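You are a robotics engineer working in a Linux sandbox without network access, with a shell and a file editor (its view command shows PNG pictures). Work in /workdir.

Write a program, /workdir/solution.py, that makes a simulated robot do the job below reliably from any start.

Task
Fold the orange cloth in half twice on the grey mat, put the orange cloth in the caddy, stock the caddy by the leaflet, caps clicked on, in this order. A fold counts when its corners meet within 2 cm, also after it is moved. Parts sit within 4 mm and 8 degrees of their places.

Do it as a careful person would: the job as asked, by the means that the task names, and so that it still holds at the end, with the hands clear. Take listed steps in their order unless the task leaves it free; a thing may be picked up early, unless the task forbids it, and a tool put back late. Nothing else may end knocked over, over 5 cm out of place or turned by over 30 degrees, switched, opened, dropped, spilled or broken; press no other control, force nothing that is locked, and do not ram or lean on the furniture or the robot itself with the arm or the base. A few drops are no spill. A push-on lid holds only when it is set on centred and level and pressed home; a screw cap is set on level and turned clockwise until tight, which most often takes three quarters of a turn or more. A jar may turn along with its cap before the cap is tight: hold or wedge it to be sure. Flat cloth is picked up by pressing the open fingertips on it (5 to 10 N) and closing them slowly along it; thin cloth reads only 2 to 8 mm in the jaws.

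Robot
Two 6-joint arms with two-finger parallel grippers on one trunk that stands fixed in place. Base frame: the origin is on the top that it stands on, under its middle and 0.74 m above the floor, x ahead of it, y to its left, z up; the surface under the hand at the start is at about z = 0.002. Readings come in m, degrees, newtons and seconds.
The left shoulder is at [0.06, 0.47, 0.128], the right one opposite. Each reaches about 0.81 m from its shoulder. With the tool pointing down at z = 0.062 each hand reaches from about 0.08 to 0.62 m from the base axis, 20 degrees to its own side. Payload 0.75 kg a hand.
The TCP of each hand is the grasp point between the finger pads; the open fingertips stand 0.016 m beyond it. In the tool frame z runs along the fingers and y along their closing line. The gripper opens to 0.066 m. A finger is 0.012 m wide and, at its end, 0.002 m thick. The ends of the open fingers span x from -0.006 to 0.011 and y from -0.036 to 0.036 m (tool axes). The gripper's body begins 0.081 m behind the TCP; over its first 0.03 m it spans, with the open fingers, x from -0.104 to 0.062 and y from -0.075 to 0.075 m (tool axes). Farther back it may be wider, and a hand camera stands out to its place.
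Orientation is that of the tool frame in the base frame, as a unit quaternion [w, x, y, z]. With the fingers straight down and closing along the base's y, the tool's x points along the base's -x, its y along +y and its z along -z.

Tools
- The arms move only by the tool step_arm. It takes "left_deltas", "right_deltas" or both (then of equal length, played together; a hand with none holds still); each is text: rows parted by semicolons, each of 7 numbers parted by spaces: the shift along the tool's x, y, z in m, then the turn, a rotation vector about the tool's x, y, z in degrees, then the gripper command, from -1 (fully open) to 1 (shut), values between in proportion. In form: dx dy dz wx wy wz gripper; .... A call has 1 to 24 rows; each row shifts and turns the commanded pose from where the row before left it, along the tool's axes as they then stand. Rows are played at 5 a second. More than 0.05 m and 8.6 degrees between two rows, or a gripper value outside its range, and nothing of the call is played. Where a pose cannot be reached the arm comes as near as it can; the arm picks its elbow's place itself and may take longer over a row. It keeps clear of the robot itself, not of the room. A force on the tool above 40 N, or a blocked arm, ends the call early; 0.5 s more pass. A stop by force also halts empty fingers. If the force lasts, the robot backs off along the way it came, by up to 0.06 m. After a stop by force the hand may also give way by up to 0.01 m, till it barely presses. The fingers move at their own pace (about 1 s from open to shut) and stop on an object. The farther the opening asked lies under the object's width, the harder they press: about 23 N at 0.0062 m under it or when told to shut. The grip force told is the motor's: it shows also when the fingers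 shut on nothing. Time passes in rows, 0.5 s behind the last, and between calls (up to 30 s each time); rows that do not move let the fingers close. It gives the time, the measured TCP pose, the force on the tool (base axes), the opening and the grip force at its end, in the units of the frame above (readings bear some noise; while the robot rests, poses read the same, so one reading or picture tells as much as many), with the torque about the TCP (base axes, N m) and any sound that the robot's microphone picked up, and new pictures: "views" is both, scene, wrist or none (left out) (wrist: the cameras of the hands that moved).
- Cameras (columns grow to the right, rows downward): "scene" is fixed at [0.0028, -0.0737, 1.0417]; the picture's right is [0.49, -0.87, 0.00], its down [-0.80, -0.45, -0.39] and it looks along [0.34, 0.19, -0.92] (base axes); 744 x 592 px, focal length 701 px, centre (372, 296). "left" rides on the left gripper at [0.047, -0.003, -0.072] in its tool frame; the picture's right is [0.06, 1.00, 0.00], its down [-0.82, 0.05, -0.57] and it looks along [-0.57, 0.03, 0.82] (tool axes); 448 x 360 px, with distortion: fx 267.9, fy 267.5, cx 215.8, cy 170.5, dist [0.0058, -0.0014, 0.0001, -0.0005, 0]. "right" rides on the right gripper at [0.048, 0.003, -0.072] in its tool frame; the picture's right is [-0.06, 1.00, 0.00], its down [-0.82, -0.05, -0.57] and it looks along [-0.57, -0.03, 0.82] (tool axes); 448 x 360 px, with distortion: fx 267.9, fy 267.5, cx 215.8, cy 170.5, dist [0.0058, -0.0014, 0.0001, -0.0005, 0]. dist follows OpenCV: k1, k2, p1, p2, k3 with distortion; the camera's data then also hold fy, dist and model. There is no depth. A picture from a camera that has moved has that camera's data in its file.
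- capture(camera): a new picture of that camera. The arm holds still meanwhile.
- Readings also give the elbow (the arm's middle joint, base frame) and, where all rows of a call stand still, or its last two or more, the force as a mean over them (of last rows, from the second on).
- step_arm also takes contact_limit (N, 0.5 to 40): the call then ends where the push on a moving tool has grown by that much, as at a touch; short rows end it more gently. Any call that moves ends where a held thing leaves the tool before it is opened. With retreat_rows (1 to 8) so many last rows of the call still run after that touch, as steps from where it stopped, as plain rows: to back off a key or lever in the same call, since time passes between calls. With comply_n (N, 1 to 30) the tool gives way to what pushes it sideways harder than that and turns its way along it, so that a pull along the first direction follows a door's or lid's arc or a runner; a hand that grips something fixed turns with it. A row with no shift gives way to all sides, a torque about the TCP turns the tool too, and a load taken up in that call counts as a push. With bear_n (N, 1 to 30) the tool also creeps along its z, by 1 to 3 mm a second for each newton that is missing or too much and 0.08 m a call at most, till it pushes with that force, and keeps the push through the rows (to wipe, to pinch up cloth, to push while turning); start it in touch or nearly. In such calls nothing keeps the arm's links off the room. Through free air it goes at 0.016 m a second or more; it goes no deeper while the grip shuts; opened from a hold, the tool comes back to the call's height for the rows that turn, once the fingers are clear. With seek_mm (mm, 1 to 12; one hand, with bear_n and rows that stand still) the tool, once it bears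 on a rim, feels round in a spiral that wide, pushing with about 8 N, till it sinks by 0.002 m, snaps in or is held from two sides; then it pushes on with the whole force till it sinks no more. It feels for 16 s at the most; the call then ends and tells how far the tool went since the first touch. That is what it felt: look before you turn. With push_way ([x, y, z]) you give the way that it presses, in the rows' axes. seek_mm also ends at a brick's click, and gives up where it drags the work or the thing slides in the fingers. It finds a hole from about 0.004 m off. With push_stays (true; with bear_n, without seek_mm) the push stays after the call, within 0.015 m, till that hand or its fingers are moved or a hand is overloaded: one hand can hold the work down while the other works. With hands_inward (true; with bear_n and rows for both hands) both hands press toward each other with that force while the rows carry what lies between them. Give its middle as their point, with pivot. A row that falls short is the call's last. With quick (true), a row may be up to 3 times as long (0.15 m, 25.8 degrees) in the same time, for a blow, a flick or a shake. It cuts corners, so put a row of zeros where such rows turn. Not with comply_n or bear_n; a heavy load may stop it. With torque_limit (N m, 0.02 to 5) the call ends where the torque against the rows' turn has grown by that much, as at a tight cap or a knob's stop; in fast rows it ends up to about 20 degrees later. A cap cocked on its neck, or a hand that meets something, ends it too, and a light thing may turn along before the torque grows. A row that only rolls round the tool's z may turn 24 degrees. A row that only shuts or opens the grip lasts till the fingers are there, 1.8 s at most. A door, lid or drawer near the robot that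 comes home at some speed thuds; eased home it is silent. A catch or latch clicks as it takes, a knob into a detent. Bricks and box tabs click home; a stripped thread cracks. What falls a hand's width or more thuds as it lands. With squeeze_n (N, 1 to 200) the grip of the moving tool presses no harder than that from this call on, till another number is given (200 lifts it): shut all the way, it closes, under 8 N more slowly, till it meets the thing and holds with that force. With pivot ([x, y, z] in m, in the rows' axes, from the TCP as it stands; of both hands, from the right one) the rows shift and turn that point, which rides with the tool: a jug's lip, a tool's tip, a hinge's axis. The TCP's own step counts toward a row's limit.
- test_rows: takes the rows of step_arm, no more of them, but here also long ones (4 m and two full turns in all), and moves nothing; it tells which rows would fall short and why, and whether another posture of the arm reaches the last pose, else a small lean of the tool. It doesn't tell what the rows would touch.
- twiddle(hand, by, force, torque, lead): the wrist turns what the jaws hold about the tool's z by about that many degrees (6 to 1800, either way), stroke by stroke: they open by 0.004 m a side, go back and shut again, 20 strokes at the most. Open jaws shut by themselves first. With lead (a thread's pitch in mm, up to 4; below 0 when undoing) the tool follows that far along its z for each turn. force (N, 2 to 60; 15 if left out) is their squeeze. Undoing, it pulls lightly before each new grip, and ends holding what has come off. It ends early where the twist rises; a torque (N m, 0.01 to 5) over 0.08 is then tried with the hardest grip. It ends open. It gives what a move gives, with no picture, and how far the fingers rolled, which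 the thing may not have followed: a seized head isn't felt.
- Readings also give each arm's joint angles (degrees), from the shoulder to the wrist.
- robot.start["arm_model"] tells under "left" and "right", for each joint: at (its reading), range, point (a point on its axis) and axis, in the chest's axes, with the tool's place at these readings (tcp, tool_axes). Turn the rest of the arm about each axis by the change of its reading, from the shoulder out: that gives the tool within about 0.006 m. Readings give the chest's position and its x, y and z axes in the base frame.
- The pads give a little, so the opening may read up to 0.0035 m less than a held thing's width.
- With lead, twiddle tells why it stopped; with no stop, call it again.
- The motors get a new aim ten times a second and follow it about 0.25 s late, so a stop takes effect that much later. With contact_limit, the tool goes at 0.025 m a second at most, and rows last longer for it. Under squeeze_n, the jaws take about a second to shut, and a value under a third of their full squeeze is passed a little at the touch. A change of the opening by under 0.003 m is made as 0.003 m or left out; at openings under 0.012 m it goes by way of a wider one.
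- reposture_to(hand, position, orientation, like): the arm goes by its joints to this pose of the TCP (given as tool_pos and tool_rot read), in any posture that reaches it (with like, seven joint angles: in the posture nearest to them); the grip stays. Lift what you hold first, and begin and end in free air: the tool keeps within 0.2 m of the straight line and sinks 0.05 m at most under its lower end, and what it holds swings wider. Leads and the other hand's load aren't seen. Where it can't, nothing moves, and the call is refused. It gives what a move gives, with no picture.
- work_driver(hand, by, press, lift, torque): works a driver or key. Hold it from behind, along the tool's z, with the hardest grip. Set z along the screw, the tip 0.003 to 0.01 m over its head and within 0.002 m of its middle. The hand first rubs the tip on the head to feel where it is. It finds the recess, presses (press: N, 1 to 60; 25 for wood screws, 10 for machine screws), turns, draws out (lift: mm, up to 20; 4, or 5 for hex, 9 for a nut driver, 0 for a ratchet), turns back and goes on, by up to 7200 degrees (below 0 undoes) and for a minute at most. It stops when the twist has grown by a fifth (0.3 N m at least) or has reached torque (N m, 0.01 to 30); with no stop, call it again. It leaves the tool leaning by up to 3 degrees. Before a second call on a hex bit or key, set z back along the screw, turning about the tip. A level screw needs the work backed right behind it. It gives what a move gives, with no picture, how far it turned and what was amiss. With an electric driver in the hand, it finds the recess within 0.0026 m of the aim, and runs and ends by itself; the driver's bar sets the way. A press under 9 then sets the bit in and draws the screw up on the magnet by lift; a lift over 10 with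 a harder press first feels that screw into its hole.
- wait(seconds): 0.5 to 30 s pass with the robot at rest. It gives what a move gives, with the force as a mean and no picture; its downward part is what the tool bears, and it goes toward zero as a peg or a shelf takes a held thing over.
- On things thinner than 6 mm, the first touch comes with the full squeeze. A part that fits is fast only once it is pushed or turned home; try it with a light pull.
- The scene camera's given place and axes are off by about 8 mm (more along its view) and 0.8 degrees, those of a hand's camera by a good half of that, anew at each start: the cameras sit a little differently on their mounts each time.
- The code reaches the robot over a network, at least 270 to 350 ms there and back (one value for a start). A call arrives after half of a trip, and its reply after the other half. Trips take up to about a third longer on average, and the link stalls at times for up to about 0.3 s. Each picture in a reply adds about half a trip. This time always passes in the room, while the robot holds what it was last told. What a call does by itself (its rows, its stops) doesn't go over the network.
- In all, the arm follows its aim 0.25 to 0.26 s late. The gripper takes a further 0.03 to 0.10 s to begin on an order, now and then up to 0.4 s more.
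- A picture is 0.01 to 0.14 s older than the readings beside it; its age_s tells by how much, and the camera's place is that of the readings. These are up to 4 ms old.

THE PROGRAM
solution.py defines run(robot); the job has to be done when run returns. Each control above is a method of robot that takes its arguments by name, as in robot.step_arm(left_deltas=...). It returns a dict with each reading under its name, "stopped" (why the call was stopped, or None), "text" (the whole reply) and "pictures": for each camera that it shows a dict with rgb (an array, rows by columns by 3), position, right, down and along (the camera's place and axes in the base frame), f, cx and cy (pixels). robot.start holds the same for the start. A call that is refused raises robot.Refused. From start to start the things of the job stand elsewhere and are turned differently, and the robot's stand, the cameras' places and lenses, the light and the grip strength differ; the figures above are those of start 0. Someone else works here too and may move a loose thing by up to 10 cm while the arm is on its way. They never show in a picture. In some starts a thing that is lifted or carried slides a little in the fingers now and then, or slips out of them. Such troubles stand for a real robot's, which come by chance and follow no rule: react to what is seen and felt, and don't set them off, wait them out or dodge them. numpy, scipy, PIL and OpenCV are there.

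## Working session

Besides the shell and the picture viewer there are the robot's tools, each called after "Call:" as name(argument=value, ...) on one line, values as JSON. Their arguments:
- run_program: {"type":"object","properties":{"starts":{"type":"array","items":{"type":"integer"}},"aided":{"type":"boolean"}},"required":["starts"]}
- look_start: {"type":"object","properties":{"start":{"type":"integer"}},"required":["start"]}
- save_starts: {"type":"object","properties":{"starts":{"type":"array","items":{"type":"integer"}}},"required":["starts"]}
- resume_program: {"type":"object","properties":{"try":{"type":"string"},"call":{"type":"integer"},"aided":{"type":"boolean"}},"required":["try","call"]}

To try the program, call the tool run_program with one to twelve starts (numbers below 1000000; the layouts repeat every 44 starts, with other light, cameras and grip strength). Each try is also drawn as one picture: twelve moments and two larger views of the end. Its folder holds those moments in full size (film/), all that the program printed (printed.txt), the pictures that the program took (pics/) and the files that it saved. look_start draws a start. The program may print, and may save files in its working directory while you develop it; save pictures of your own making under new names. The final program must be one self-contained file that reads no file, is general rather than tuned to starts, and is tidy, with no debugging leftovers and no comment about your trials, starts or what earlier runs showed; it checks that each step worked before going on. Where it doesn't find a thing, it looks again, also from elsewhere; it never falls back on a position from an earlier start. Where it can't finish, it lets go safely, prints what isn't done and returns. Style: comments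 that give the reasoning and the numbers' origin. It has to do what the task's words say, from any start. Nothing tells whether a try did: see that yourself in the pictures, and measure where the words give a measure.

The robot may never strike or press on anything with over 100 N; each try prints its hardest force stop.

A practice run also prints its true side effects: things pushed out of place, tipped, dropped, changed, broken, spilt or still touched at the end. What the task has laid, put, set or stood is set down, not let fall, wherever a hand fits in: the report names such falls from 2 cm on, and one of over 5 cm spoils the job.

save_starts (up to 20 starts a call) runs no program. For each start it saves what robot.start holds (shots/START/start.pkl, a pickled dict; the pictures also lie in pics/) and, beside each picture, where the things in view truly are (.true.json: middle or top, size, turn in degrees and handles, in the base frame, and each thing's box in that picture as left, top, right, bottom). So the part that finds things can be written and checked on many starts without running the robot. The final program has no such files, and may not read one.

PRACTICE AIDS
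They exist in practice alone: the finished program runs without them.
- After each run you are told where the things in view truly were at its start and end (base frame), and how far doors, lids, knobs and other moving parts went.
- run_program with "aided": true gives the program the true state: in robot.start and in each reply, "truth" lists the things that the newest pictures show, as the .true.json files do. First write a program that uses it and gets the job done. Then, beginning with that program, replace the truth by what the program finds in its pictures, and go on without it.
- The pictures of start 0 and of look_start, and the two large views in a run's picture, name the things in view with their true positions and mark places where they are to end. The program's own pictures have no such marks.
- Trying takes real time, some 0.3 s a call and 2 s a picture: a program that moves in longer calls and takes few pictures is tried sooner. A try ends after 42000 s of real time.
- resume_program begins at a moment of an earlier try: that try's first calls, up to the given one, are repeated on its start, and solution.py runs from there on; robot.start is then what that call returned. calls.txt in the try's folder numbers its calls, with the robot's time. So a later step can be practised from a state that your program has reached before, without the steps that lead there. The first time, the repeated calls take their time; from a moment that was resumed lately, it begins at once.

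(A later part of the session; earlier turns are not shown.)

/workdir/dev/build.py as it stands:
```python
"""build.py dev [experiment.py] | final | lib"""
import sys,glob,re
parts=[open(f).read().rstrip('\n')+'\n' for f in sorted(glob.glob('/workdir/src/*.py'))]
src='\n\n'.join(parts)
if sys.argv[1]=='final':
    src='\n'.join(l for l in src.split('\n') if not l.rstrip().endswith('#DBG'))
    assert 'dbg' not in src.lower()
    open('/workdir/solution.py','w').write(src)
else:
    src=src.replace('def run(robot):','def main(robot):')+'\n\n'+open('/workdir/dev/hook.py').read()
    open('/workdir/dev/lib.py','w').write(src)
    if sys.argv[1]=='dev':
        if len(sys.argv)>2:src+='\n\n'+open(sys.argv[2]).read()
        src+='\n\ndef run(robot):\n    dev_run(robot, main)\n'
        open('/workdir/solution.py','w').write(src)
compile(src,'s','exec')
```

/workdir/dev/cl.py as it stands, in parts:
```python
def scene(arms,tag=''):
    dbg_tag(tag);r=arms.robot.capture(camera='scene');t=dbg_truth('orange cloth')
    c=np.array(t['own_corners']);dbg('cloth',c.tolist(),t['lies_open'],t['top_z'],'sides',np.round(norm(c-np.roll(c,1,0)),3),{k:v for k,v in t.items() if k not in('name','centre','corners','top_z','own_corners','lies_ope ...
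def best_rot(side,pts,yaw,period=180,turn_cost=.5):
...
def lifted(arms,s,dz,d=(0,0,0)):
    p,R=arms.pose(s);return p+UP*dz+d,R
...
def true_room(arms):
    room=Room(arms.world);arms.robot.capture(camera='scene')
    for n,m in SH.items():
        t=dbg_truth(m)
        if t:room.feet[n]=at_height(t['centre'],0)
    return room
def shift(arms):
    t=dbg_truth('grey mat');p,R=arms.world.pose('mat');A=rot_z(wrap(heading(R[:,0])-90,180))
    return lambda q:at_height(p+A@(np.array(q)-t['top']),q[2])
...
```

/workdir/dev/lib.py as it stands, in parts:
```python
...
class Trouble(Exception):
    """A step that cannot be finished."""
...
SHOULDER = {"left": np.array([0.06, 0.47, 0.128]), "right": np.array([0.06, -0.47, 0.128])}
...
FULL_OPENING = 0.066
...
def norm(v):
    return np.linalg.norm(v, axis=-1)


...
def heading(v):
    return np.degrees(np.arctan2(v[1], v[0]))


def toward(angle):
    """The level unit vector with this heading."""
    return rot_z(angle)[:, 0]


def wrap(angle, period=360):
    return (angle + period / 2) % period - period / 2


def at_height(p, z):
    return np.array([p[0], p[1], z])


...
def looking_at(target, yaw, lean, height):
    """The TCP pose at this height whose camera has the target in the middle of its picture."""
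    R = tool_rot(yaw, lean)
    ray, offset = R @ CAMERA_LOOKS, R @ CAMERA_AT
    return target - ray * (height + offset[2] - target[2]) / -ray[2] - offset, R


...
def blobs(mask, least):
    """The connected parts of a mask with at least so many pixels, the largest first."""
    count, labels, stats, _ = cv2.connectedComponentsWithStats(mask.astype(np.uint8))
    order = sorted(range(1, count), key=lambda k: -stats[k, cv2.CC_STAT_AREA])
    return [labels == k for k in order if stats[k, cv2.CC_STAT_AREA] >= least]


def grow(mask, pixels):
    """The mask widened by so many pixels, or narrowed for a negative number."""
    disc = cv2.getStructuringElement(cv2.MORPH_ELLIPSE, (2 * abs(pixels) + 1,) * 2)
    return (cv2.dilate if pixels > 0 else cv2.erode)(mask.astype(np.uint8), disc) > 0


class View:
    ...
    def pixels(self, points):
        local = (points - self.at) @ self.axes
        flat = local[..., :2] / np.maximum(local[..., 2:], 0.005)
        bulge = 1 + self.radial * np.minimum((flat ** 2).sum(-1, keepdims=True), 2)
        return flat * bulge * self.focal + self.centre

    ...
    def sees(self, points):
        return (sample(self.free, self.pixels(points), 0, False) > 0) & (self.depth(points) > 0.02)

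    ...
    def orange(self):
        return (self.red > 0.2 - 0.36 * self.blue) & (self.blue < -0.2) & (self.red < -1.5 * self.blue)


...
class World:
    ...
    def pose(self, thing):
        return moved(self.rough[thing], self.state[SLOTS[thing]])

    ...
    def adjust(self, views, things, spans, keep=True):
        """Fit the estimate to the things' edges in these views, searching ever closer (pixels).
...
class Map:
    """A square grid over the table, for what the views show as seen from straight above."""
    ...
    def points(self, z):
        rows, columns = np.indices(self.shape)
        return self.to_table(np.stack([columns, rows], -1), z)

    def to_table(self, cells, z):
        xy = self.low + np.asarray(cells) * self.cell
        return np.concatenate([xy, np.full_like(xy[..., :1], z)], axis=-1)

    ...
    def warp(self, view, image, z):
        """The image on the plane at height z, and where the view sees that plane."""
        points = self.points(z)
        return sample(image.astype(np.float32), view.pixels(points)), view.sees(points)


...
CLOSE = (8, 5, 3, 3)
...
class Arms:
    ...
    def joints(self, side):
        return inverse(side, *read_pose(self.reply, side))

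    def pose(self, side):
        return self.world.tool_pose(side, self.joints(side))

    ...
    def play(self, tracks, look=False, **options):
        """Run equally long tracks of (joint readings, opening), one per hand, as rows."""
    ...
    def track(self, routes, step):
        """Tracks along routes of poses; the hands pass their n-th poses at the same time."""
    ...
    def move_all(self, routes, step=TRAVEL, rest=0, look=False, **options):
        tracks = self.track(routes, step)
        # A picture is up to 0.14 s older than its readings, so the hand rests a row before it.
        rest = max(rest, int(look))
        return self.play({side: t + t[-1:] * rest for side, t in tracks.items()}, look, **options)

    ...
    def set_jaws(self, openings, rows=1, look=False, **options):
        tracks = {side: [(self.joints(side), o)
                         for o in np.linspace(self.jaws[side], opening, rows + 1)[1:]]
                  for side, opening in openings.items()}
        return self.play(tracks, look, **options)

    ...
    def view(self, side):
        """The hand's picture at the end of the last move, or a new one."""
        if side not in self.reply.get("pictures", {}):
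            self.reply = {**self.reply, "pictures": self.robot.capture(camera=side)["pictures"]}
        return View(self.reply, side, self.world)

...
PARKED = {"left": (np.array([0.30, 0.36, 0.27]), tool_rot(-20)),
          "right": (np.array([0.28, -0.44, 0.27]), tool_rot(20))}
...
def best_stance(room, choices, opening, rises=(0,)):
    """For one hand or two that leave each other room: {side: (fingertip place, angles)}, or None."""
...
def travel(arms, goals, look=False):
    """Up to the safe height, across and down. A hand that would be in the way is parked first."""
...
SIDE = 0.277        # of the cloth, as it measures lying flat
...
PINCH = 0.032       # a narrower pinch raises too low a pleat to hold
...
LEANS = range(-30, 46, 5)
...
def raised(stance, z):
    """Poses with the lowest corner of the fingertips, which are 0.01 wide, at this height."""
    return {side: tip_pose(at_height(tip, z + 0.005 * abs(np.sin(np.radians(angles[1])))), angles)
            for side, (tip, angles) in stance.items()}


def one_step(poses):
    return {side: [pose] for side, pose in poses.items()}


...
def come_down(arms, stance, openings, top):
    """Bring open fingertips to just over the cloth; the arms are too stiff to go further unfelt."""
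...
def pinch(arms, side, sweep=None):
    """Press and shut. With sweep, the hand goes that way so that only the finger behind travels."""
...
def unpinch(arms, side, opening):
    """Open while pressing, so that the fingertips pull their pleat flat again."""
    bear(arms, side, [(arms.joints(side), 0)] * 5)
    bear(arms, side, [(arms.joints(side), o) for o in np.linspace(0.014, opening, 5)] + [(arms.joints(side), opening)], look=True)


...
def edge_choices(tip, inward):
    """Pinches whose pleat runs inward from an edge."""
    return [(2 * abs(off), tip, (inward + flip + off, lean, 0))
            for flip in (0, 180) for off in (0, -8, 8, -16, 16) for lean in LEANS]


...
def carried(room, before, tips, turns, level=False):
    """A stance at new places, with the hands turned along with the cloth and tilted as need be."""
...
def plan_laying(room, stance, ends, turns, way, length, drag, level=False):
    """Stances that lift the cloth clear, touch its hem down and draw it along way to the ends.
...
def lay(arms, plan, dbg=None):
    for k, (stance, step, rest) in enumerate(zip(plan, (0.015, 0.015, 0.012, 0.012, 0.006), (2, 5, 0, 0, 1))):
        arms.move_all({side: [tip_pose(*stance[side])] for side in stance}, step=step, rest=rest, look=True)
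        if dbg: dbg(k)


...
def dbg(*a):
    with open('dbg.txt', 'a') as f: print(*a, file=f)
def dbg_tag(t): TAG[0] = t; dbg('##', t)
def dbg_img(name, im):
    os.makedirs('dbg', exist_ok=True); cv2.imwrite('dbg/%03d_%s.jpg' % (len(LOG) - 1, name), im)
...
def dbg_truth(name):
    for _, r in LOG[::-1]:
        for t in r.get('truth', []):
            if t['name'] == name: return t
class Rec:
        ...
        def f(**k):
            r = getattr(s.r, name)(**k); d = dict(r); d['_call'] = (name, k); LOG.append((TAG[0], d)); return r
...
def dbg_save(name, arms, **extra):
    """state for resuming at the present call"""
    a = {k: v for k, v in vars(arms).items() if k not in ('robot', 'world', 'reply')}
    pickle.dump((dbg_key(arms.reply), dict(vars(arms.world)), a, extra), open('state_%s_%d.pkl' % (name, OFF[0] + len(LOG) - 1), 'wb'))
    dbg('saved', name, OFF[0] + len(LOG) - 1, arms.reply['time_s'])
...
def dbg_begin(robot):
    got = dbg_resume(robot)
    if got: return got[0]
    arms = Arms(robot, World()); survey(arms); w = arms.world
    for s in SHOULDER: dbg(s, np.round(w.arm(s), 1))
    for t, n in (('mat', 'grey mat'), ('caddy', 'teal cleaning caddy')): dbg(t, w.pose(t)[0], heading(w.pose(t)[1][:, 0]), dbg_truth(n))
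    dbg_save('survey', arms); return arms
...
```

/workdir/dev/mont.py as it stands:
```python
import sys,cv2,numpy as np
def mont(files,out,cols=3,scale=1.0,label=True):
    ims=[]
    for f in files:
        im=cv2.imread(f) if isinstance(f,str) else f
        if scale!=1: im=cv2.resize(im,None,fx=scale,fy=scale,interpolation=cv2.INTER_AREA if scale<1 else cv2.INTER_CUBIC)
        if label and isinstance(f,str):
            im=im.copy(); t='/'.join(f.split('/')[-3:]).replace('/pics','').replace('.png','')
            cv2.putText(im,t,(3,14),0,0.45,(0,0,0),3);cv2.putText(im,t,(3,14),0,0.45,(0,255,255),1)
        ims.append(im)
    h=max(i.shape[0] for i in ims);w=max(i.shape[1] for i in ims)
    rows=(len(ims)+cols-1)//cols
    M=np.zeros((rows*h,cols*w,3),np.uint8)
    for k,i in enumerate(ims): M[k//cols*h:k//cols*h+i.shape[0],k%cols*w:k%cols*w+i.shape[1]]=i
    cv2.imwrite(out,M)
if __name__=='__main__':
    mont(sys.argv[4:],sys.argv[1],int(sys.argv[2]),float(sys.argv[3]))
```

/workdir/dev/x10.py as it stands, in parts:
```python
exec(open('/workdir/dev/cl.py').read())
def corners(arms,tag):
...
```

View /workdir/dev/v/a.png

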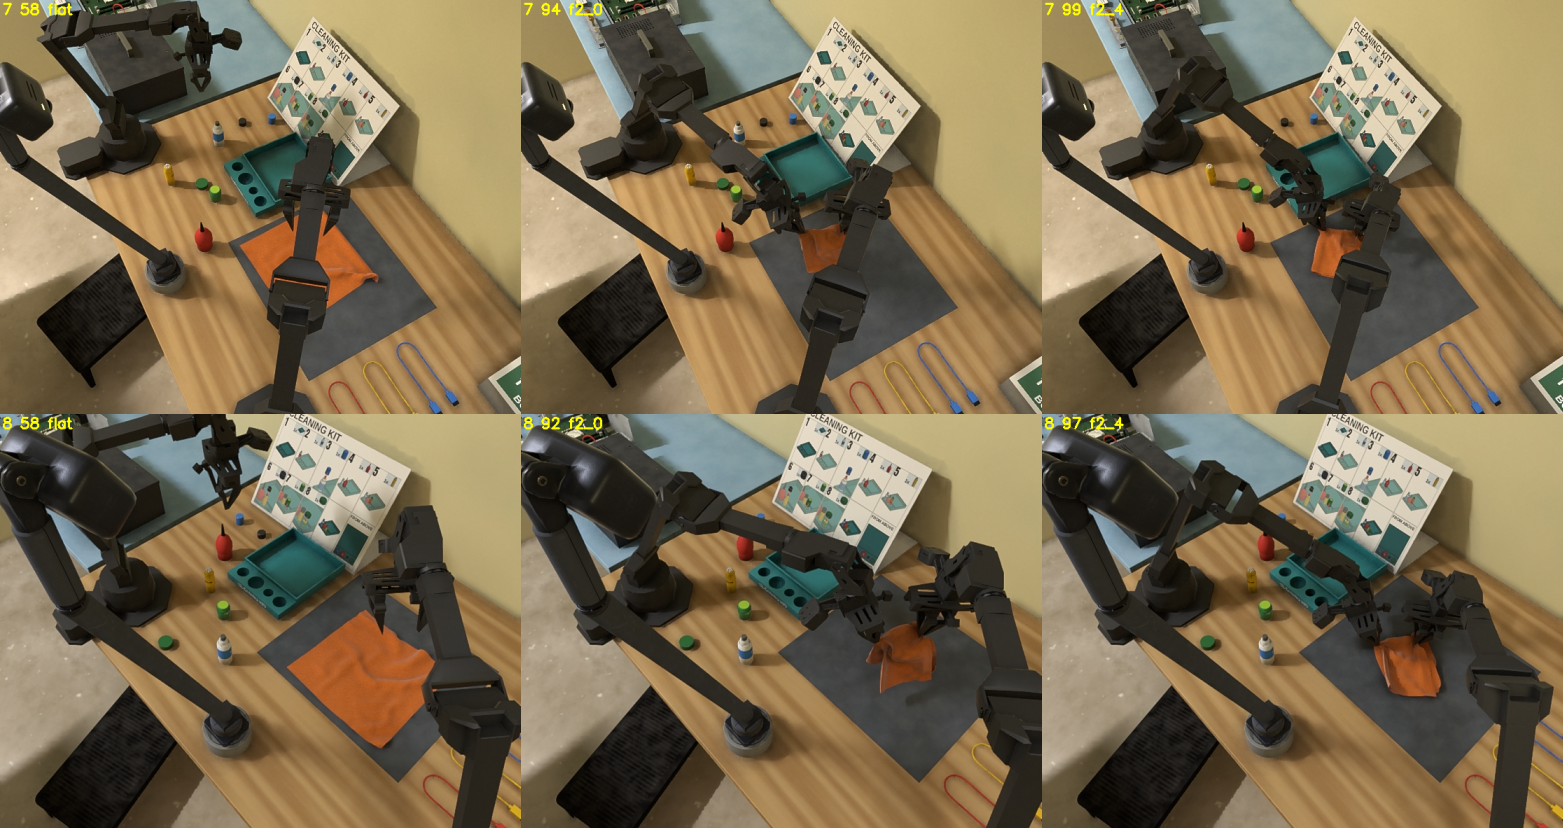

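```bash
cd /workdir; cat > src/f_sheet.py <<'E'
# ---------------------------------------------------------------------------------------------
# Seeing the cloth
# ---------------------------------------------------------------------------------------------


class Sheet:
    """The cloth's outline as the views show it at the height of an edge that lies on the mat."""

    def __init__(self, views, middle):
        self.views, self.grid = views, Map(middle - 0.27, middle + 0.27, 0.001)
        masks, seen = zip(*(self.grid.warp(view, view.orange(), 0.004) for view in views))
        share = (np.array(masks) * seen).sum(0) / np.maximum(np.sum(seen, 0), 1)
        found = blobs(share > 0.5, 3000)
        if not found:
            raise Trouble("the cloth was not found")
        self.mask = ndimage.binary_fill_holes(found[0])
        self.unseen = np.sum(grow(self.mask, 3) & ~np.any(seen, 0))
        self.area = self.mask.sum() * self.grid.cell ** 2
        rim = max(cv2.findContours(self.mask.astype(np.uint8), cv2.RETR_EXTERNAL, cv2.CHAIN_APPROX_NONE)[0], key=len)
        self.rim = self.grid.to_table(ndimage.gaussian_filter1d(rim[:, 0].astype(float), 1, 0, mode="wrap"), 0)
        self.middle = self.grid.to_table(np.argwhere(self.mask).mean(0)[::-1], 0)
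        self.yaw = cv2.minAreaRect(rim)[2]

    def corner(self, way):
        """The point of the outline that lies farthest this way."""
        return self.rim[np.argmax(self.rim @ toward(way))]

    def corners(self, yaw):
        """The four corners of a roughly square outline, anticlockwise from the one ahead and left."""
        yaw += wrap(self.yaw - yaw, 90)
        return np.array([self.corner(yaw + 45 + 90 * k) for k in range(4)])

    def edge(self, p, way):
        """Where a line from p leaves the cloth, as a mean over the width of a pinch."""
        offsets = self.rim - at_height(p, 0)
        near = (np.abs(offsets @ toward(way + 90)) < PINCH / 2) & (offsets @ toward(way) > 0)
        return at_height(p, 0) + toward(way) * np.median(offsets[near] @ toward(way))


def look_at_cloth(arms, middle):
    """Three views from nearly straight above, turned so that the fingers hide different parts."""
    arms.jaws.update(dict.fromkeys(SHOULDER, FULL_OPENING))
    outward = heading(middle - SHOULDER["right"])
    poses = [looking_at(middle, outward + turn, -20, 0.245) for turn in (-60, 0, 60)]
    travel(arms, {"left": PARKED["left"], "right": poses[0]}, look=True)
    views = [arms.view("right")] + [arms.look({"right": pose})[0] for pose in poses[1:]]
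    arms.world.adjust(views, ("mat", "caddy"), CLOSE)
    return Sheet(views, middle)
E
cat > dev/cl2.py <<'E'
exec(open('/workdir/dev/cl.py').read())
def corners(arms,tag):
    dbg_tag(tag);arms.robot.capture(camera='scene');return tcorners(arms)
def tcorners(arms):
    t=dbg_truth('orange cloth');c=np.array(t['own_corners']);f=shift(arms)
    dbg('cloth',(c*1e3).round().astype(int).tolist(),t['lies_open'],t['top_z'],'sides',(norm(c-np.roll(c,1,0))*1e3).round().astype(int),'diag',(norm(c[:2]-c[2:])*1e3).round().astype(int))
    return np.array([f(q) for q in c]),f(np.array(t['centre']))
def show(x):dbg('plan',[{s[0]:np.round(np.r_[st[s][0][:2]*1e3,wrap(st[s][1][0]),st[s][1][1:]]).astype(int).tolist() for s in st} if st else None for st in x])
def away(arms,sides):arms.move_all({s:[lifted(arms,s,.02),lifted(arms,s,.06)] for s in sides},step=.012)
def centre(room):
    m=room.world.pose('mat')[0];return np.array([m[0]-.04,np.clip(-.11,m[1]-.06,m[1]+.06),0])
def look(arms,C,tag):
    dbg_tag(tag);sh=look_at_cloth(arms,C);c,_=tcorners(arms);q=sh.corners(0)
    dbg('sheet area %.3f unseen %d'%(sh.area/SIDE**2,sh.unseen),'sides',(norm(q-np.roll(q,1,0))*1e3).round().astype(int))
    dbg_sheet(sh,c,tag);return sh
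def dbg_sheet(sh,c,tag,half=.19):
    cell=half/300;u=np.arange(half,-half,-cell)[:600];m=sh.middle;X,Y=np.meshgrid(m[0]+u,m[1]+u,indexing='ij');P=np.stack([X,Y,X*0+.004],-1)
    acc=np.zeros((600,600,3));n=np.zeros((600,600,1))
    for v in sh.views:
        px=v.pixels(P).astype(np.float32);im=cv2.remap(np.ascontiguousarray(v.rgb[...,::-1]),px[...,0],px[...,1],cv2.INTER_CUBIC);s=v.sees(P)[...,None];acc+=im*s;n+=s
    im=(acc/np.maximum(n,1)).astype(np.uint8);f=lambda p:(int((m[1]+half-p[1])/cell),int((m[0]+half-p[0])/cell))
    for k,p in enumerate(c):cv2.circle(im,f(p),3,(0,255,0),1);cv2.putText(im,str(k),f(p),0,.6,(255,255,255),1)
    cv2.putText(im,os.getcwd().split('/')[-1]+' '+tag,(3,22),0,.8,(0,255,255),2);dbg_img('S_'+tag,im)
def slide(arms,shifts,force=4,step=.006):
    routes={s:[(arms.pose(s)[0]+d,arms.pose(s)[1])] for s,d in shifts.items()}
    t=arms.track(routes,step);t={s:[(arms.joints(s),arms.jaws[s])]*3+x+x[-1:] for s,x in t.items()}
    return arms.play(t,bear_n=force)
def any_choices(tip):return [(0,tip,(yaw,lean,0)) for yaw in range(0,360,20) for lean in LEANS]
def tug(arms,room,points,shifts,top=.004):
    st=best_stance(room,{s:any_choices(at_height(p,.004)) for s,p in points.items()},0,(0,.05));show([st])
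    come_down(arms,st,dict.fromkeys(st,0),top);slide(arms,shifts);away(arms,st)
def parallel_choices(corner,along,across):
    """pleat along the edge that runs `along` from the corner"""
    tip=corner+toward(along)*.009+toward(across)*(PINCH/2+.004)
    return [(2*abs(off),tip,(along+flip+off,lean,0)) for flip in(0,180) for off in(0,-8,8,-16,16,-24,24) for lean in LEANS]
def margin_choices(edge,inward,inset=.004):
    """the fingertips' outer corner is the lowest and stands just inside the edge"""
    out=[]
    for flip,sg in((0,1),(180,-1)):
        for l in range(10,46,5):
            out.append((0,edge+toward(inward)*(inset+.0051*np.cos(np.radians(l))),(inward+flip,sg*l,0)))
    return out
def plan_lay2(room,stance,ends,turns,way,length,drag,level=False):
    def places(back,z):return {s:at_height(e-way*back,z) for s,e in ends.items()}
    top,plan=length+.02,[]
    stops=[({s:at_height(t,top) for s,(t,_) in stance.items()},dict.fromkeys(stance,0)),(places(length+drag,top),turns),
           (places(length*.85,length*.8),turns),(places(.012,.03),turns),(places(0,.014),turns)]
    for k,(tips,turned) in enumerate(stops):
        before={s:(None,(stance[s][1][0],*(plan[-1] if plan else stance)[s][1][1:])) for s in stance}
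        plan.append(carried(room,before,tips,turned,level and k>=3))
        if plan[-1] is None:raise Trouble('no plan %d %s'%(k,tips))
    return plan
def spread(arms,room):
    c,mid=corners(arms,'begin');C=centre(room)
    P={'left':at_height(c[3],.004),'right':at_height(c[2],.004)};inw={s:heading(mid-P[s]) for s in P}
    st=best_stance(room,{'left':parallel_choices(P['left'],inw['left']+45,inw['left']-45),'right':parallel_choices(P['right'],inw['right']-45,inw['right']+45)},PINCH,(0,.05));show([st])
    turns={'left':wrap(-135-inw['left']),'right':wrap(135-inw['right'])}
    ends={s:C+np.array([SIDE/2-PINCH-.004,g*(SIDE/2-.009),0]) for s,g in(('left',1),('right',-1))}
    ends={s:e+[.01,0,0] for s,e in ends.items()}
    plan=plan_laying(room,st,ends,turns,toward(0),SIDE-.03,.04,True);show(plan)
    come_down(arms,st,dict.fromkeys(P,PINCH),.004)
    for s in P:pinch(arms,s)
    arms.move_all(one_step(raised(st,.04)),step=.008,look=True)
    lay(arms,plan)
    arms.move_all(one_step(raised(plan[-1],.009)),rest=1)
    for s in P:unpinch(arms,s,PINCH+.004)
    away(arms,P);sh=look(arms,C,'laid');dbg_save('laid',arms);return sh
def smooth(arms,room,sh):
    C=centre(room)
    for pair,ways in(((0,3),(45,-45)),((1,2),(135,-135))):
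        q=sh.corners(0);P={s:q[k]-toward(w)*.017 for s,k,w in zip(SHOULDER,pair,ways)}
        want=(SIDE+.002-norm(q[pair[0]]-q[pair[1]]))/2
        tug(arms,room,P,{s:np.array([np.sign(toward(w)[0])*.02,np.sign(w)*max(want,0),0]) for s,w in zip(SHOULDER,ways)})
        sh=look(arms,C,'tug%d'%pair[0])
    dbg_save('flat',arms);return sh
def fold1(arms,room,sh,margin=.010):
    C=centre(room);q=sh.corners(0)
    P={'left':(q[0]+q[1])/2,'right':(q[3]+q[2])/2};u=heading(P['left']-P['right']);n=toward(u-90)
    P={'left':sh.edge(P['left']-toward(u)*.05,u)-toward(u)*.010+n*margin/2,'right':sh.edge(P['right']+toward(u)*.05,u+180)+toward(u)*.010+n*margin/2};span=norm(P['left']-P['right'])
    P={s:at_height(p,.004) for s,p in P.items()}
    st=best_stance(room,{'left':edge_choices(P['left'],u+180),'right':edge_choices(P['right'],u)},PINCH,(0,.05));show([st])
    U=62;M=C+[-.06,.02,0];ends={'left':M+toward(U)*span/2,'right':M-toward(U)*span/2}
    plan=plan_laying(room,st,ends,dict.fromkeys(P,wrap(U-u)),toward(U+90),SIDE/2,.04);show(plan)
    come_down(arms,st,dict.fromkeys(P,PINCH),.004)
    for s in P:pinch(arms,s)
    arms.move_all(one_step(raised(st,.04)),step=.008,look=True)
    lay(arms,plan)
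    arms.set_jaws(dict.fromkeys(P,.024),rows=2);away(arms,P);sh=look(arms,C,'strip');dbg_save('strip',arms);return sh
def fold2(arms,room,sh):
    C=centre(room);q=sh.corners(-28)  # 0 far left (open), 1 near left, 2 near right, 3 far right
    op,cl=(q[0]+q[3])/2,(q[1]+q[2])/2;u=heading(cl-op);n=toward(u)
    op,cl=sh.edge(op+n*.05,u+180),sh.edge(cl-n*.05,u)
    st=best_stance(room,{'left':margin_choices(at_height(cl,.005),u+180,.005),'right':margin_choices(at_height(op,.005),u)},PINCH,(0,.05));show([st])
    span=norm(st['left'][0]-st['right'][0])
    U=140;M=C+[.03,.08,0];ends={'left':M+toward(U)*span/2,'right':M-toward(U)*span/2}
    plan=plan_lay2(room,st,ends,dict.fromkeys(st,wrap(U-u)),toward(U-90),SIDE/2,.08);show(plan)
    come_down(arms,st,{'left':PINCH+.004,'right':PINCH+.004},.005)
    pinch(arms,'right');pinch(arms,'left')
    arms.move_all(one_step(raised(st,.04)),step=.008,look=True)
    lay(arms,plan,lambda k:k in(0,2) and corners(arms,'f2_%d'%k))
    arms.set_jaws(dict.fromkeys(st,.026),rows=2);away(arms,st);sh=look(arms,C,'packet');dbg_save('packet',arms);return sh
E
cat > dev/x11.py <<'E'
exec(open('/workdir/dev/cl2.py').read())
def main(robot):
    arms=dbg_begin(robot);room=true_room(arms)
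    sh=spread(arms,room);sh=smooth(arms,room,sh);sh=fold1(arms,room,sh);fold2(arms,room,sh)
E
cat > dev/sv.py <<'E'
"""sv.py 'runglob,runglob' pattern cols scale : montage of saved debug images"""
import sys,glob;sys.path.insert(0,'/workdir/dev')
from mont import mont
fs=[f for r in sys.argv[1].split(',') for d in sorted(glob.glob('/workdir/runs/'+r)) for f in sorted(set(g for p in sys.argv[2].split(',') for g in glob.glob(d+'/dbg/*'+p+'*.jpg')))]
mont(fs,'/workdir/dev/v/a.png',int(sys.argv[3]),float(sys.argv[4]),False);print(len(fs))
E
python dev/build.py dev dev/x11.py
```

```text
(no output)
```

Call:
run_program(starts=[0,7,8,10], aided=true)

```text
start 0: the program ran to its end; ended at 338 s after 115 calls; force stops 0; side effects: none; picture: runs/018_start0/film.png
truly, at the start (base frame, m): orange cloth middle [0.381, -0.173, 0.019], its own corners [[0.276, -0.209, 0.003], [0.348, -0.218, 0.003], [0.462, -0.253, 0.005], [0.412, -0.032, 0.004]], 42% lying open; grey mat top [0.375, -0.195, 0.002], turned -90.0 degrees; caddy top [0.446, 0.15, 0.004], turned -90.0 degrees; white spray bottle middle [0.246, 0.084, 0.048], turned -31.0 degrees; red air blower middle [0.496, 0.309, 0.059], turned -15.0 degrees; yellow swab tube middle [0.184, 0.092, 0.039], turned -4.0 degrees; green putty pot middle [0.306, 0.296, 0.022], turned 154.0 degrees; blue bottle cap middle [0.372, 0.416, 0.015], turned -125.0 degrees; black tube cap middle [0.277, 0.429, 0.009], turned 158.0 degrees; green pot lid middle [0.203, 0.375, 0.008], turned 68.0 degrees; teal cleaning caddy middle [0.415, 0.15, 0.017], turned -90.0 degrees; leaflet middle [0.644, 0.235, 0.133], turned -90.0 degrees
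truly, at the end (base frame, m): orange cloth middle [0.293, -0.093, 0.01], its own corners [[0.203, -0.119, 0.003], [0.228, -0.157, 0.018], [0.345, -0.191, 0.003], [0.347, -0.184, 0.004]], 36% lying open; grey mat top [0.375, -0.195, 0.002], turned -90.0 degrees; caddy top [0.446, 0.15, 0.004], turned -90.0 degrees; white spray bottle middle [0.246, 0.084, 0.048], turned -31.0 degrees; red air blower middle [0.496, 0.309, 0.059], turned -15.0 degrees; yellow swab tube middle [0.184, 0.092, 0.039], turned -4.0 degrees; green putty pot middle [0.306, 0.296, 0.022], turned 154.0 degrees; blue bottle cap middle [0.372, 0.416, 0.015], turned -125.0 degrees; black tube cap middle [0.277, 0.429, 0.009], turned 158.0 degrees; green pot lid middle [0.203, 0.375, 0.008], turned 68.0 degrees; teal cleaning caddy middle [0.415, 0.15, 0.017], turned -90.0 degrees; blue data lead middle [0.427, -0.503, 0.002]; leaflet middle [0.644, 0.235, 0.133], turned -90.0 degrees; red data lead middle [0.233, -0.503, 0.002]

start 7: the program ran to its end; ended at 97 s after 29 calls; force stops 0; side effects: none; picture: runs/018_start7/film.png
truly, at the start (base frame, m): orange cloth middle [0.429, -0.137, 0.02], its own corners [[0.321, -0.098, 0.007], [0.382, -0.161, 0.003], [0.505, -0.222, 0.003], [0.495, -0.025, 0.004]], 34% lying open; grey mat top [0.375, -0.195, 0.002], turned -90.0 degrees; caddy top [0.446, 0.15, 0.004], turned -90.0 degrees; white spray bottle middle [0.321, 0.346, 0.048], turned 127.0 degrees; red air blower middle [0.127, 0.036, 0.059], turned -154.0 degrees; yellow swab tube middle [0.129, 0.275, 0.039], turned 77.0 degrees; green putty pot middle [0.221, 0.163, 0.022], turned 175.0 degrees; blue bottle cap middle [0.509, 0.346, 0.015], turned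 110.0 degrees; black tube cap middle [0.422, 0.383, 0.009], turned -136.0 degrees; green pot lid middle [0.205, 0.223, 0.008], turned -173.0 degrees; teal cleaning caddy middle [0.415, 0.15, 0.017], turned -90.0 degrees; leaflet middle [0.644, 0.235, 0.133], turned -90.0 degrees
truly, at the end (base frame, m): orange cloth middle [0.429, -0.137, 0.02], its own corners [[0.321, -0.098, 0.007], [0.382, -0.161, 0.003], [0.505, -0.222, 0.003], [0.495, -0.025, 0.004]], 34% lying open; grey mat top [0.375, -0.195, 0.002], turned -90.0 degrees; caddy top [0.446, 0.15, 0.004], turned -90.0 degrees; white spray bottle middle [0.321, 0.346, 0.048], turned 127.0 degrees; red air blower middle [0.127, 0.036, 0.059], turned -154.0 degrees; yellow swab tube middle [0.129, 0.275, 0.039], turned 77.0 degrees; green putty pot middle [0.221, 0.163, 0.022], turned 175.0 degrees; blue bottle cap middle [0.509, 0.346, 0.015], turned 110.0 degrees; black tube cap middle [0.422, 0.383, 0.009], turned -136.0 degrees; green pot lid middle [0.205, 0.223, 0.008], turned -173.0 degrees; teal cleaning caddy middle [0.415, 0.15, 0.017], turned -90.0 degrees; leaflet middle [0.644, 0.235, 0.133], turned -90.0 degrees; blue data lead middle [0.427, -0.503, 0.002]; yellow data lead middle [0.33, -0.503, 0.002]; red data lead middle [0.233, -0.503, 0.002]; blue data plug middle [0.451, -0.595, 0.004], turned 90.0 degrees
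Traceback (most recent call last):
  File "solution.py", line 1346, in dev_run
    try: main(Rec(robot))
         ~~~~^^^^^^^^^^^^
  File "solution.py", line 1359, in main
    sh=spread(arms,room);sh=smooth(arms,room,sh);sh=fold1(arms,room,sh);fold2(arms,room,sh)
  File "<string>", line 61, in spread
  File "solution.py", line 1210, in come_down
    travel(arms, raised(stance, top + 0.03))
    ~~~~~~^^^^^^^^^^^^^^^^^^^^^^^^^^^^^^^^^^
  File "solution.py", line 956, in travel
    return arms.move_all(routes(goals), look=look)
           ~~~~~~~~~~~~~^^^^^^^^^^^^^^^^^^^^^^^^^^
  File "solution.py", line 720, in move_all
    return self.play({side: t + t[-1:] * rest for side, t in tracks.items()}, look, **options)
           ~~~~~~~~~^^^^^^^^^^^^^^^^^^^^^^^^^^^^^^^^^^^^^^^^^^^^^^^^^^^^^^^^^^^^^^^^^^^^^^^^^^
  File "solution.py", line 682, in play
    self.reply = self.robot.step_arm(**rows, views="wrist" if look and last else "none", **options)
                 ~~~~~~~~~~~~~~~~~~~^^^^^^^^^^^^^^^^^^^^^^^^^^^^^^^^^^^^^^^^^^^^^^^^^^^^^^^^^^^^^^^
  File "solution.py", line 1317, in f
    r = getattr(s.r, name)(**k); d = dict(r); d['_call'] = (name, k); LOG.append((TAG[0], d)); return r
Refused: row 1 steps farther than a row can; nothing moved

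start 8: the program ran to its end; ended at 288 s after 94 calls; force stops 0; side effects: none; picture: runs/018_start8/film.png
truly, at the start (base frame, m): orange cloth middle [0.424, -0.127, 0.02], its own corners [[0.327, -0.078, 0.004], [0.379, -0.151, 0.003], [0.483, -0.235, 0.007], [0.49, -0.015, 0.004]], 37% lying open; grey mat top [0.375, -0.095, 0.002], turned -90.0 degrees; caddy top [0.446, 0.25, 0.004], turned -90.0 degrees; white spray bottle middle [0.117, 0.15, 0.048], turned 85.0 degrees; red air blower middle [0.337, 0.418, 0.059], turned -103.0 degrees; yellow swab tube middle [0.229, 0.344, 0.039], turned -78.0 degrees; green putty pot middle [0.199, 0.255, 0.022], turned 10.0 degrees; blue bottle cap middle [0.462, 0.497, 0.015], turned -143.0 degrees; black tube cap middle [0.47, 0.409, 0.009], turned 55.0 degrees; green pot lid middle [0.038, 0.28, 0.008], turned 52.0 degrees; teal cleaning caddy middle [0.415, 0.25, 0.017], turned -90.0 degrees; leaflet middle [0.644, 0.335, 0.133], turned -90.0 degrees
truly, at the end (base frame, m): orange cloth middle [0.387, -0.059, 0.015], its own corners [[0.461, 0.027, 0.003], [0.292, -0.054, 0.003], [0.46, -0.148, 0.007], [0.451, 0.032, 0.013]], 38% lying open; grey mat top [0.375, -0.095, 0.002], turned -90.0 degrees; caddy top [0.446, 0.25, 0.004], turned -90.0 degrees; white spray bottle middle [0.117, 0.15, 0.048], turned 85.0 degrees; red air blower middle [0.337, 0.418, 0.059], turned -103.0 degrees; yellow swab tube middle [0.229, 0.344, 0.039], turned -78.0 degrees; green putty pot middle [0.199, 0.255, 0.022], turned 10.0 degrees; blue bottle cap middle [0.462, 0.497, 0.015], turned -143.0 degrees; black tube cap middle [0.47, 0.409, 0.009], turned 55.0 degrees; green pot lid middle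 [0.038, 0.28, 0.008], turned 52.0 degrees; teal cleaning caddy middle [0.415, 0.25, 0.017], turned -90.0 degrees; yellow data lead middle [0.33, -0.403, 0.002]; red data lead middle [0.233, -0.403, 0.002]; leaflet middle [0.644, 0.335, 0.133], turned -90.0 degrees; yellow data plug middle [0.306, -0.495, 0.004], turned 90.0 degrees
Traceback (most recent call last):
  File "solution.py", line 1346, in dev_run
    try: main(Rec(robot))
         ~~~~^^^^^^^^^^^^
  File "solution.py", line 1359, in main
    sh=spread(arms,room);sh=smooth(arms,room,sh);sh=fold1(arms,room,sh);fold2(arms,room,sh)
                                                                        ~~~~~^^^^^^^^^^^^^^
  File "<string>", line 94, in fold2
TypeError: 'NoneType' object is not subscriptable

start 10: the program ran to its end; ended at 354 s after 116 calls; force stops 0; side effects: none; picture: runs/018_start10/film.png
truly, at the start (base frame, m): orange cloth middle [0.404, -0.106, 0.019], its own corners [[0.293, -0.09, 0.003], [0.357, -0.139, 0.003], [0.496, -0.185, 0.005], [0.439, 0.023, 0.004]], 40% lying open; grey mat top [0.375, -0.145, 0.002], turned -90.0 degrees; caddy top [0.446, 0.2, 0.004], turned -90.0 degrees; white spray bottle middle [0.247, 0.122, 0.048], turned -156.0 degrees; red air blower middle [0.387, 0.364, 0.059], turned 163.0 degrees; yellow swab tube middle [0.295, 0.338, 0.039], turned 134.0 degrees; green putty pot middle [0.183, 0.157, 0.022], turned 73.0 degrees; blue bottle cap middle [0.509, 0.375, 0.015], turned 149.0 degrees; black tube cap middle [0.501, 0.456, 0.009], turned 145.0 degrees; green pot lid middle [0.12, 0.289, 0.008], turned -73.0 degrees; teal cleaning caddy middle [0.415, 0.2, 0.017], turned -90.0 degrees; leaflet middle [0.644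, 0.285, 0.133], turned -90.0 degrees
truly, at the end (base frame, m): orange cloth middle [0.329, -0.076, 0.007], its own corners [[0.349, -0.17, 0.003], [0.347, -0.173, 0.004], [0.351, -0.163, 0.009], [0.335, -0.155, 0.003]], 28% lying open; grey mat top [0.375, -0.145, 0.002], turned -90.0 degrees; caddy top [0.446, 0.2, 0.004], turned -90.0 degrees; white spray bottle middle [0.247, 0.122, 0.048], turned -156.0 degrees; red air blower middle [0.387, 0.364, 0.059], turned 163.0 degrees; yellow swab tube middle [0.295, 0.338, 0.039], turned 134.0 degrees; green putty pot middle [0.183, 0.157, 0.022], turned 73.0 degrees; blue bottle cap middle [0.509, 0.375, 0.015], turned 149.0 degrees; black tube cap middle [0.501, 0.456, 0.009], turned 145.0 degrees; green pot lid middle [0.12, 0.289, 0.008], turned -73.0 degrees; teal cleaning caddy middle [0.415, 0.2, 0.017], turned -90.0 degrees; yellow data lead middle [0.33, -0.453, 0.002]; blue data lead middle [0.427, -0.453, 0.002]; red data lead middle [0.233, -0.453, 0.002]; leaflet middle [0.644, 0.285, 0.133], turned -90.0 degrees; yellow data plug middle [0.306, -0.545, 0.004], turned 90.0 degrees
```

```bash
cd /workdir; for s in 0 7 8 10; do echo "== $s"; grep -E "^(cloth|plan|saved|##|sheet)|stopped" runs/018_start$s/dbg.txt | cut -c1-250; done; python dev/sv.py 018_start0,018_start8,018_start10 S_ 5 0.55
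```

```text
== 0
saved survey 25 86.8
## begin
cloth [[276, -209, 3], [348, -218, 3], [462, -253, 5], [412, -32, 4]] 0.42 0.055 sides [223  73 119 227] diag [191 197]
plan [{'l': [398, -51, -57, 25, 0], 'r': [441, -244, 91, 0, 0]}]
plan [{'l': [398, -51, -57, 45, 0], 'r': [441, -244, 91, 0, -15]}, {'l': [159, -6, -90, 20, 0], 'r': [159, -265, 90, 0, 0]}, {'l': [288, -6, -90, 10, 0], 'r': [288, -265, 90, 0, 0]}, {'l': [434, -6, -90, 25, 0], 'r': [434, -265, 90, 0, 0]}, {'l': [44
## laid
cloth [[211, 13, 3], [213, -249, 3], [453, -273, 3], [448, -2, 3]] 0.9 0.023 sides [237 262 241 271] diag [375 341]
sheet area 0.943 unseen 0 sides [284 255 266 247]
saved laid 50 159.8
plan [{'l': [452, -1, 0, 35, 0], 'r': [441, -261, 0, 0, 0]}]
## tug0
cloth [[227, 19, 3], [214, -250, 3], [468, -267, 3], [452, -3, 7]] 0.9 0.023 sides [226 269 255 265] diag [374 343]
sheet area 0.938 unseen 0 sides [268 248 270 256]
plan [{'l': [236, 5, -60, 0, 0], 'r': [224, -240, 0, 0, 0]}]
## tug1
cloth [[221, 21, 3], [200, -256, 3], [465, -272, 3], [451, -3, 5]] 0.92 0.022 sides [231 278 265 269] diag [381 356]
sheet area 0.963 unseen 0 sides [271 252 278 266]
saved flat 70 216.5
plan [{'l': [349, 3, 87, -5, 0], 'r': [337, -258, 87, 0, 0]}]
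plan [{'l': [349, 3, 87, -10, -15], 'r': [337, -258, 87, 0, 0]}, {'l': [493, -84, 62, -25, -45], 'r': [370, -315, 62, 0, 0]}, {'l': [422, -46, 62, -10, -30], 'r': [299, -277, 62, 0, 0]}, {'l': [346, -5, 62, -5, -15], 'r': [223, -236, 62, 0, 0]}, {'l'
## strip
cloth [[449, -41, 3], [317, -287, 4], [319, -292, 6], [452, -51, 3]] 0.51 0.017 sides [ 10 279   6 275] diag [283 272]
sheet area 0.520 unseen 0 sides [277 134 290 134]
saved strip 91 273.0
plan [{'l': [277, -108, 150, -30, 0], 'r': [382, -169, 150, 10, 0]}]
plan [{'l': [277, -108, 150, -30, 15], 'r': [382, -169, 150, 10, 0]}, {'l': [176, -183, 140, -30, 30], 'r': [270, -262, 140, 5, 0]}, {'l': [241, -106, 140, -30, 30], 'r': [335, -185, 140, 5, 0]}, {'l': [309, -25, 140, -5, 0], 'r': [403, -104, 140, 30
## f2_0
cloth [[317, -72, 3], [302, -172, 6], [385, -168, 31], [376, -156, 34]] 0.15 0.168 sides [107 101  87  15] diag [121  81]
## f2_2
cloth [[204, -113, 3], [244, -175, 3], [303, -225, 3], [307, -206, 3]] 0.2 0.12 sides [139  74  77  19] diag [149  70]
## packet
cloth [[203, -119, 3], [228, -157, 18], [345, -191, 3], [347, -184, 4]] 0.36 0.037 sides [158  48 123   7] diag [159 123]
sheet area 0.376 unseen 0 sides [140 147 153 209]
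saved packet 115 337.7
== 7
saved survey 25 87.2
## begin
cloth [[321, -98, 7], [382, -161, 3], [505, -222, 3], [495, -25, 4]] 0.34 0.061 sides [189  88 137 197] diag [222 177]
plan [{'l': [481, -46, 104, -30, 0], 'r': [487, -220, 86, 0, 0]}]
plan [{'l': [481, -46, 92, -30, -45], 'r': [487, -220, 86, 15, -15]}, {'l': [162, -12, 90, -20, 0], 'r': [162, -271, 90, 0, 0]}, {'l': [291, -12, 90, -10, 0], 'r': [291, -271, 90, 0, 0]}, {'l': [437, -12, 90, -25, 0], 'r': [437, -271, 90, 0, 0]}, {'l
== 8
saved survey 26 88.4
## begin
cloth [[327, -78, 4], [379, -151, 3], [483, -235, 7], [490, -15, 4]] 0.37 0.054 sides [175  90 134 220] diag [221 176]
plan [{'l': [473, -27, -75, 35, 0], 'r': [467, -220, 74, 0, 0]}]
plan [{'l': [473, -27, -75, 45, 30], 'r': [467, -220, 74, 10, -15]}, {'l': [161, 20, -90, 15, 0], 'r': [161, -240, 90, 0, 0]}, {'l': [290, 20, -90, 5, 0], 'r': [290, -240, 90, 0, 0]}, {'l': [436, 20, -90, 20, 0], 'r': [436, -240, 90, 0, 0]}, {'l': [4
## laid
cloth [[207, 37, 3], [211, -240, 3], [459, -240, 3], [462, 19, 3]] 0.9 0.023 sides [256 277 248 259] diag [374 361]
sheet area 0.931 unseen 0 sides [272 254 277 251]
saved laid 52 165.5
plan [{'l': [448, 22, 100, -20, 0], 'r': [451, -226, 0, 0, 0]}]
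## tug0
cloth [[210, 36, 3], [220, -241, 3], [489, -228, 7], [475, 6, 3]] 0.9 0.024 sides [267 277 269 234] diag [384 355]
sheet area 0.931 unseen 0 sides [254 265 278 272]
plan [{'l': [222, 24, 0, 0, 0], 'r': [233, -230, 0, 0, 0]}]
## tug1
cloth [[204, 36, 3], [206, -241, 3], [480, -236, 6], [473, 11, 3]] 0.95 0.022 sides [270 277 274 247] diag [388 367]
sheet area 0.966 unseen 0 sides [262 266 276 276]
saved flat 75 229.7
plan [{'l': [342, 27, -88, 0, 0], 'r': [349, -232, 92, 0, 0]}]
plan [{'l': [342, 27, -88, 15, 0], 'r': [349, -232, 92, 0, 0]}, {'l': [494, -59, -118, 25, 45], 'r': [372, -288, 62, 0, 0]}, {'l': [423, -22, -118, 10, 30], 'r': [301, -251, 62, 0, 0]}, {'l': [347, 19, -118, 0, 0], 'r': [225, -210, 62, 0, 0]}, {'l': 
## strip
cloth [[461, 27, 3], [292, -54, 3], [460, -148, 7], [451, 32, 13]] 0.38 0.059 sides [ 15 187 193 180] diag [175 181]
sheet area 0.388 unseen 0 sides [191 123 216 141]
saved strip 94 288.1
plan [None]
== 10
saved survey 25 87.0
## begin
cloth [[293, -90, 3], [357, -139, 3], [496, -185, 5], [439, 23, 4]] 0.4 0.058 sides [185  81 146 216] diag [224 182]
plan [{'l': [430, 5, -60, 20, 0], 'r': [478, -178, -86, 0, 0]}]
plan [{'l': [430, 5, -60, 40, 15], 'r': [478, -178, -86, -20, 15]}, {'l': [163, 20, -90, 15, 0], 'r': [163, -240, -90, 0, 0]}, {'l': [292, 20, -90, 5, 0], 'r': [292, -240, -90, 0, 0]}, {'l': [438, 20, -90, 20, 0], 'r': [438, -240, -90, 0, 0]}, {'l': 
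## laid
cloth [[206, 38, 3], [211, -238, 10], [454, -247, 3], [470, 27, 3]] 0.91 0.024 sides [264 276 243 274] diag [378 371]
sheet area 0.938 unseen 0 sides [273 266 276 244]
saved laid 53 165.5
plan [{'l': [462, 14, 140, -20, 0], 'r': [444, -235, 0, 0, 0]}]
## tug0
cloth [[206, 38, 3], [211, -238, 10], [458, -247, 3], [483, 22, 4]] 0.94 0.022 sides [277 276 247 270] diag [380 376]
sheet area 0.964 unseen 0 sides [270 278 278 259]
plan [{'l': [222, 27, -140, 0, 0], 'r': [223, -227, 0, 0, 0]}]
## tug1
cloth [[198, 38, 3], [199, -238, 10], [454, -247, 4], [475, 27, 4]] 0.97 0.019 sides [277 276 255 275] diag [383 383]
sheet area 0.984 unseen 0 sides [276 279 279 263]
saved flat 75 233.4
plan [{'l': [346, 27, 88, 0, 0], 'r': [336, -233, 88, 0, 0]}]
plan [{'l': [346, 27, 88, -15, 0], 'r': [336, -233, 88, 0, 0]}, {'l': [497, -59, 62, -25, -45], 'r': [374, -289, 62, 0, 0]}, {'l': [426, -21, 62, -10, -30], 'r': [303, -251, 62, 0, 0]}, {'l': [350, 19, 62, 0, 0], 'r': [227, -211, 62, 0, 0]}, {'l': [3
## strip
cloth [[458, -34, 3], [314, -272, 3], [320, -266, 6], [440, -14, 6]] 0.53 0.014 sides [ 27 278   9 279] diag [270 287]
sheet area 0.538 unseen 0 sides [278 149 282 132]
saved strip 94 290.1
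plan [{'l': [279, -89, -30, 25, 0], 'r': [385, -151, -30, -10, 0]}]
plan [{'l': [279, -89, -30, 30, -15], 'r': [385, -151, -30, 0, 0]}, {'l': [180, -158, -40, 25, -30], 'r': [274, -237, -40, 0, 0]}, {'l': [245, -81, -40, 20, -30], 'r': [339, -160, -40, 0, 0]}, {'l': [313, 0, -40, 20, -30], 'r': [407, -79, -40, 0, 0]}
## f2_0
cloth [[396, -159, 32], [394, -161, 32], [386, -164, 46], [383, -137, 31]] 0.08 0.17 sides [26  3 16 31] diag [18 26]
## f2_2
cloth [[324, -194, 3], [316, -200, 3], [314, -207, 8], [314, -172, 3]] 0.15 0.121 sides [24 10  9 35] diag [17 28]
## packet
cloth [[349, -170, 3], [347, -173, 4], [351, -163, 9], [335, -155, 3]] 0.28 0.021 sides [21  4 12 19] diag [ 9 22]
sheet area 0.285 unseen 0 sides [142 140 128 146]
saved packet 116 353.7
14
```

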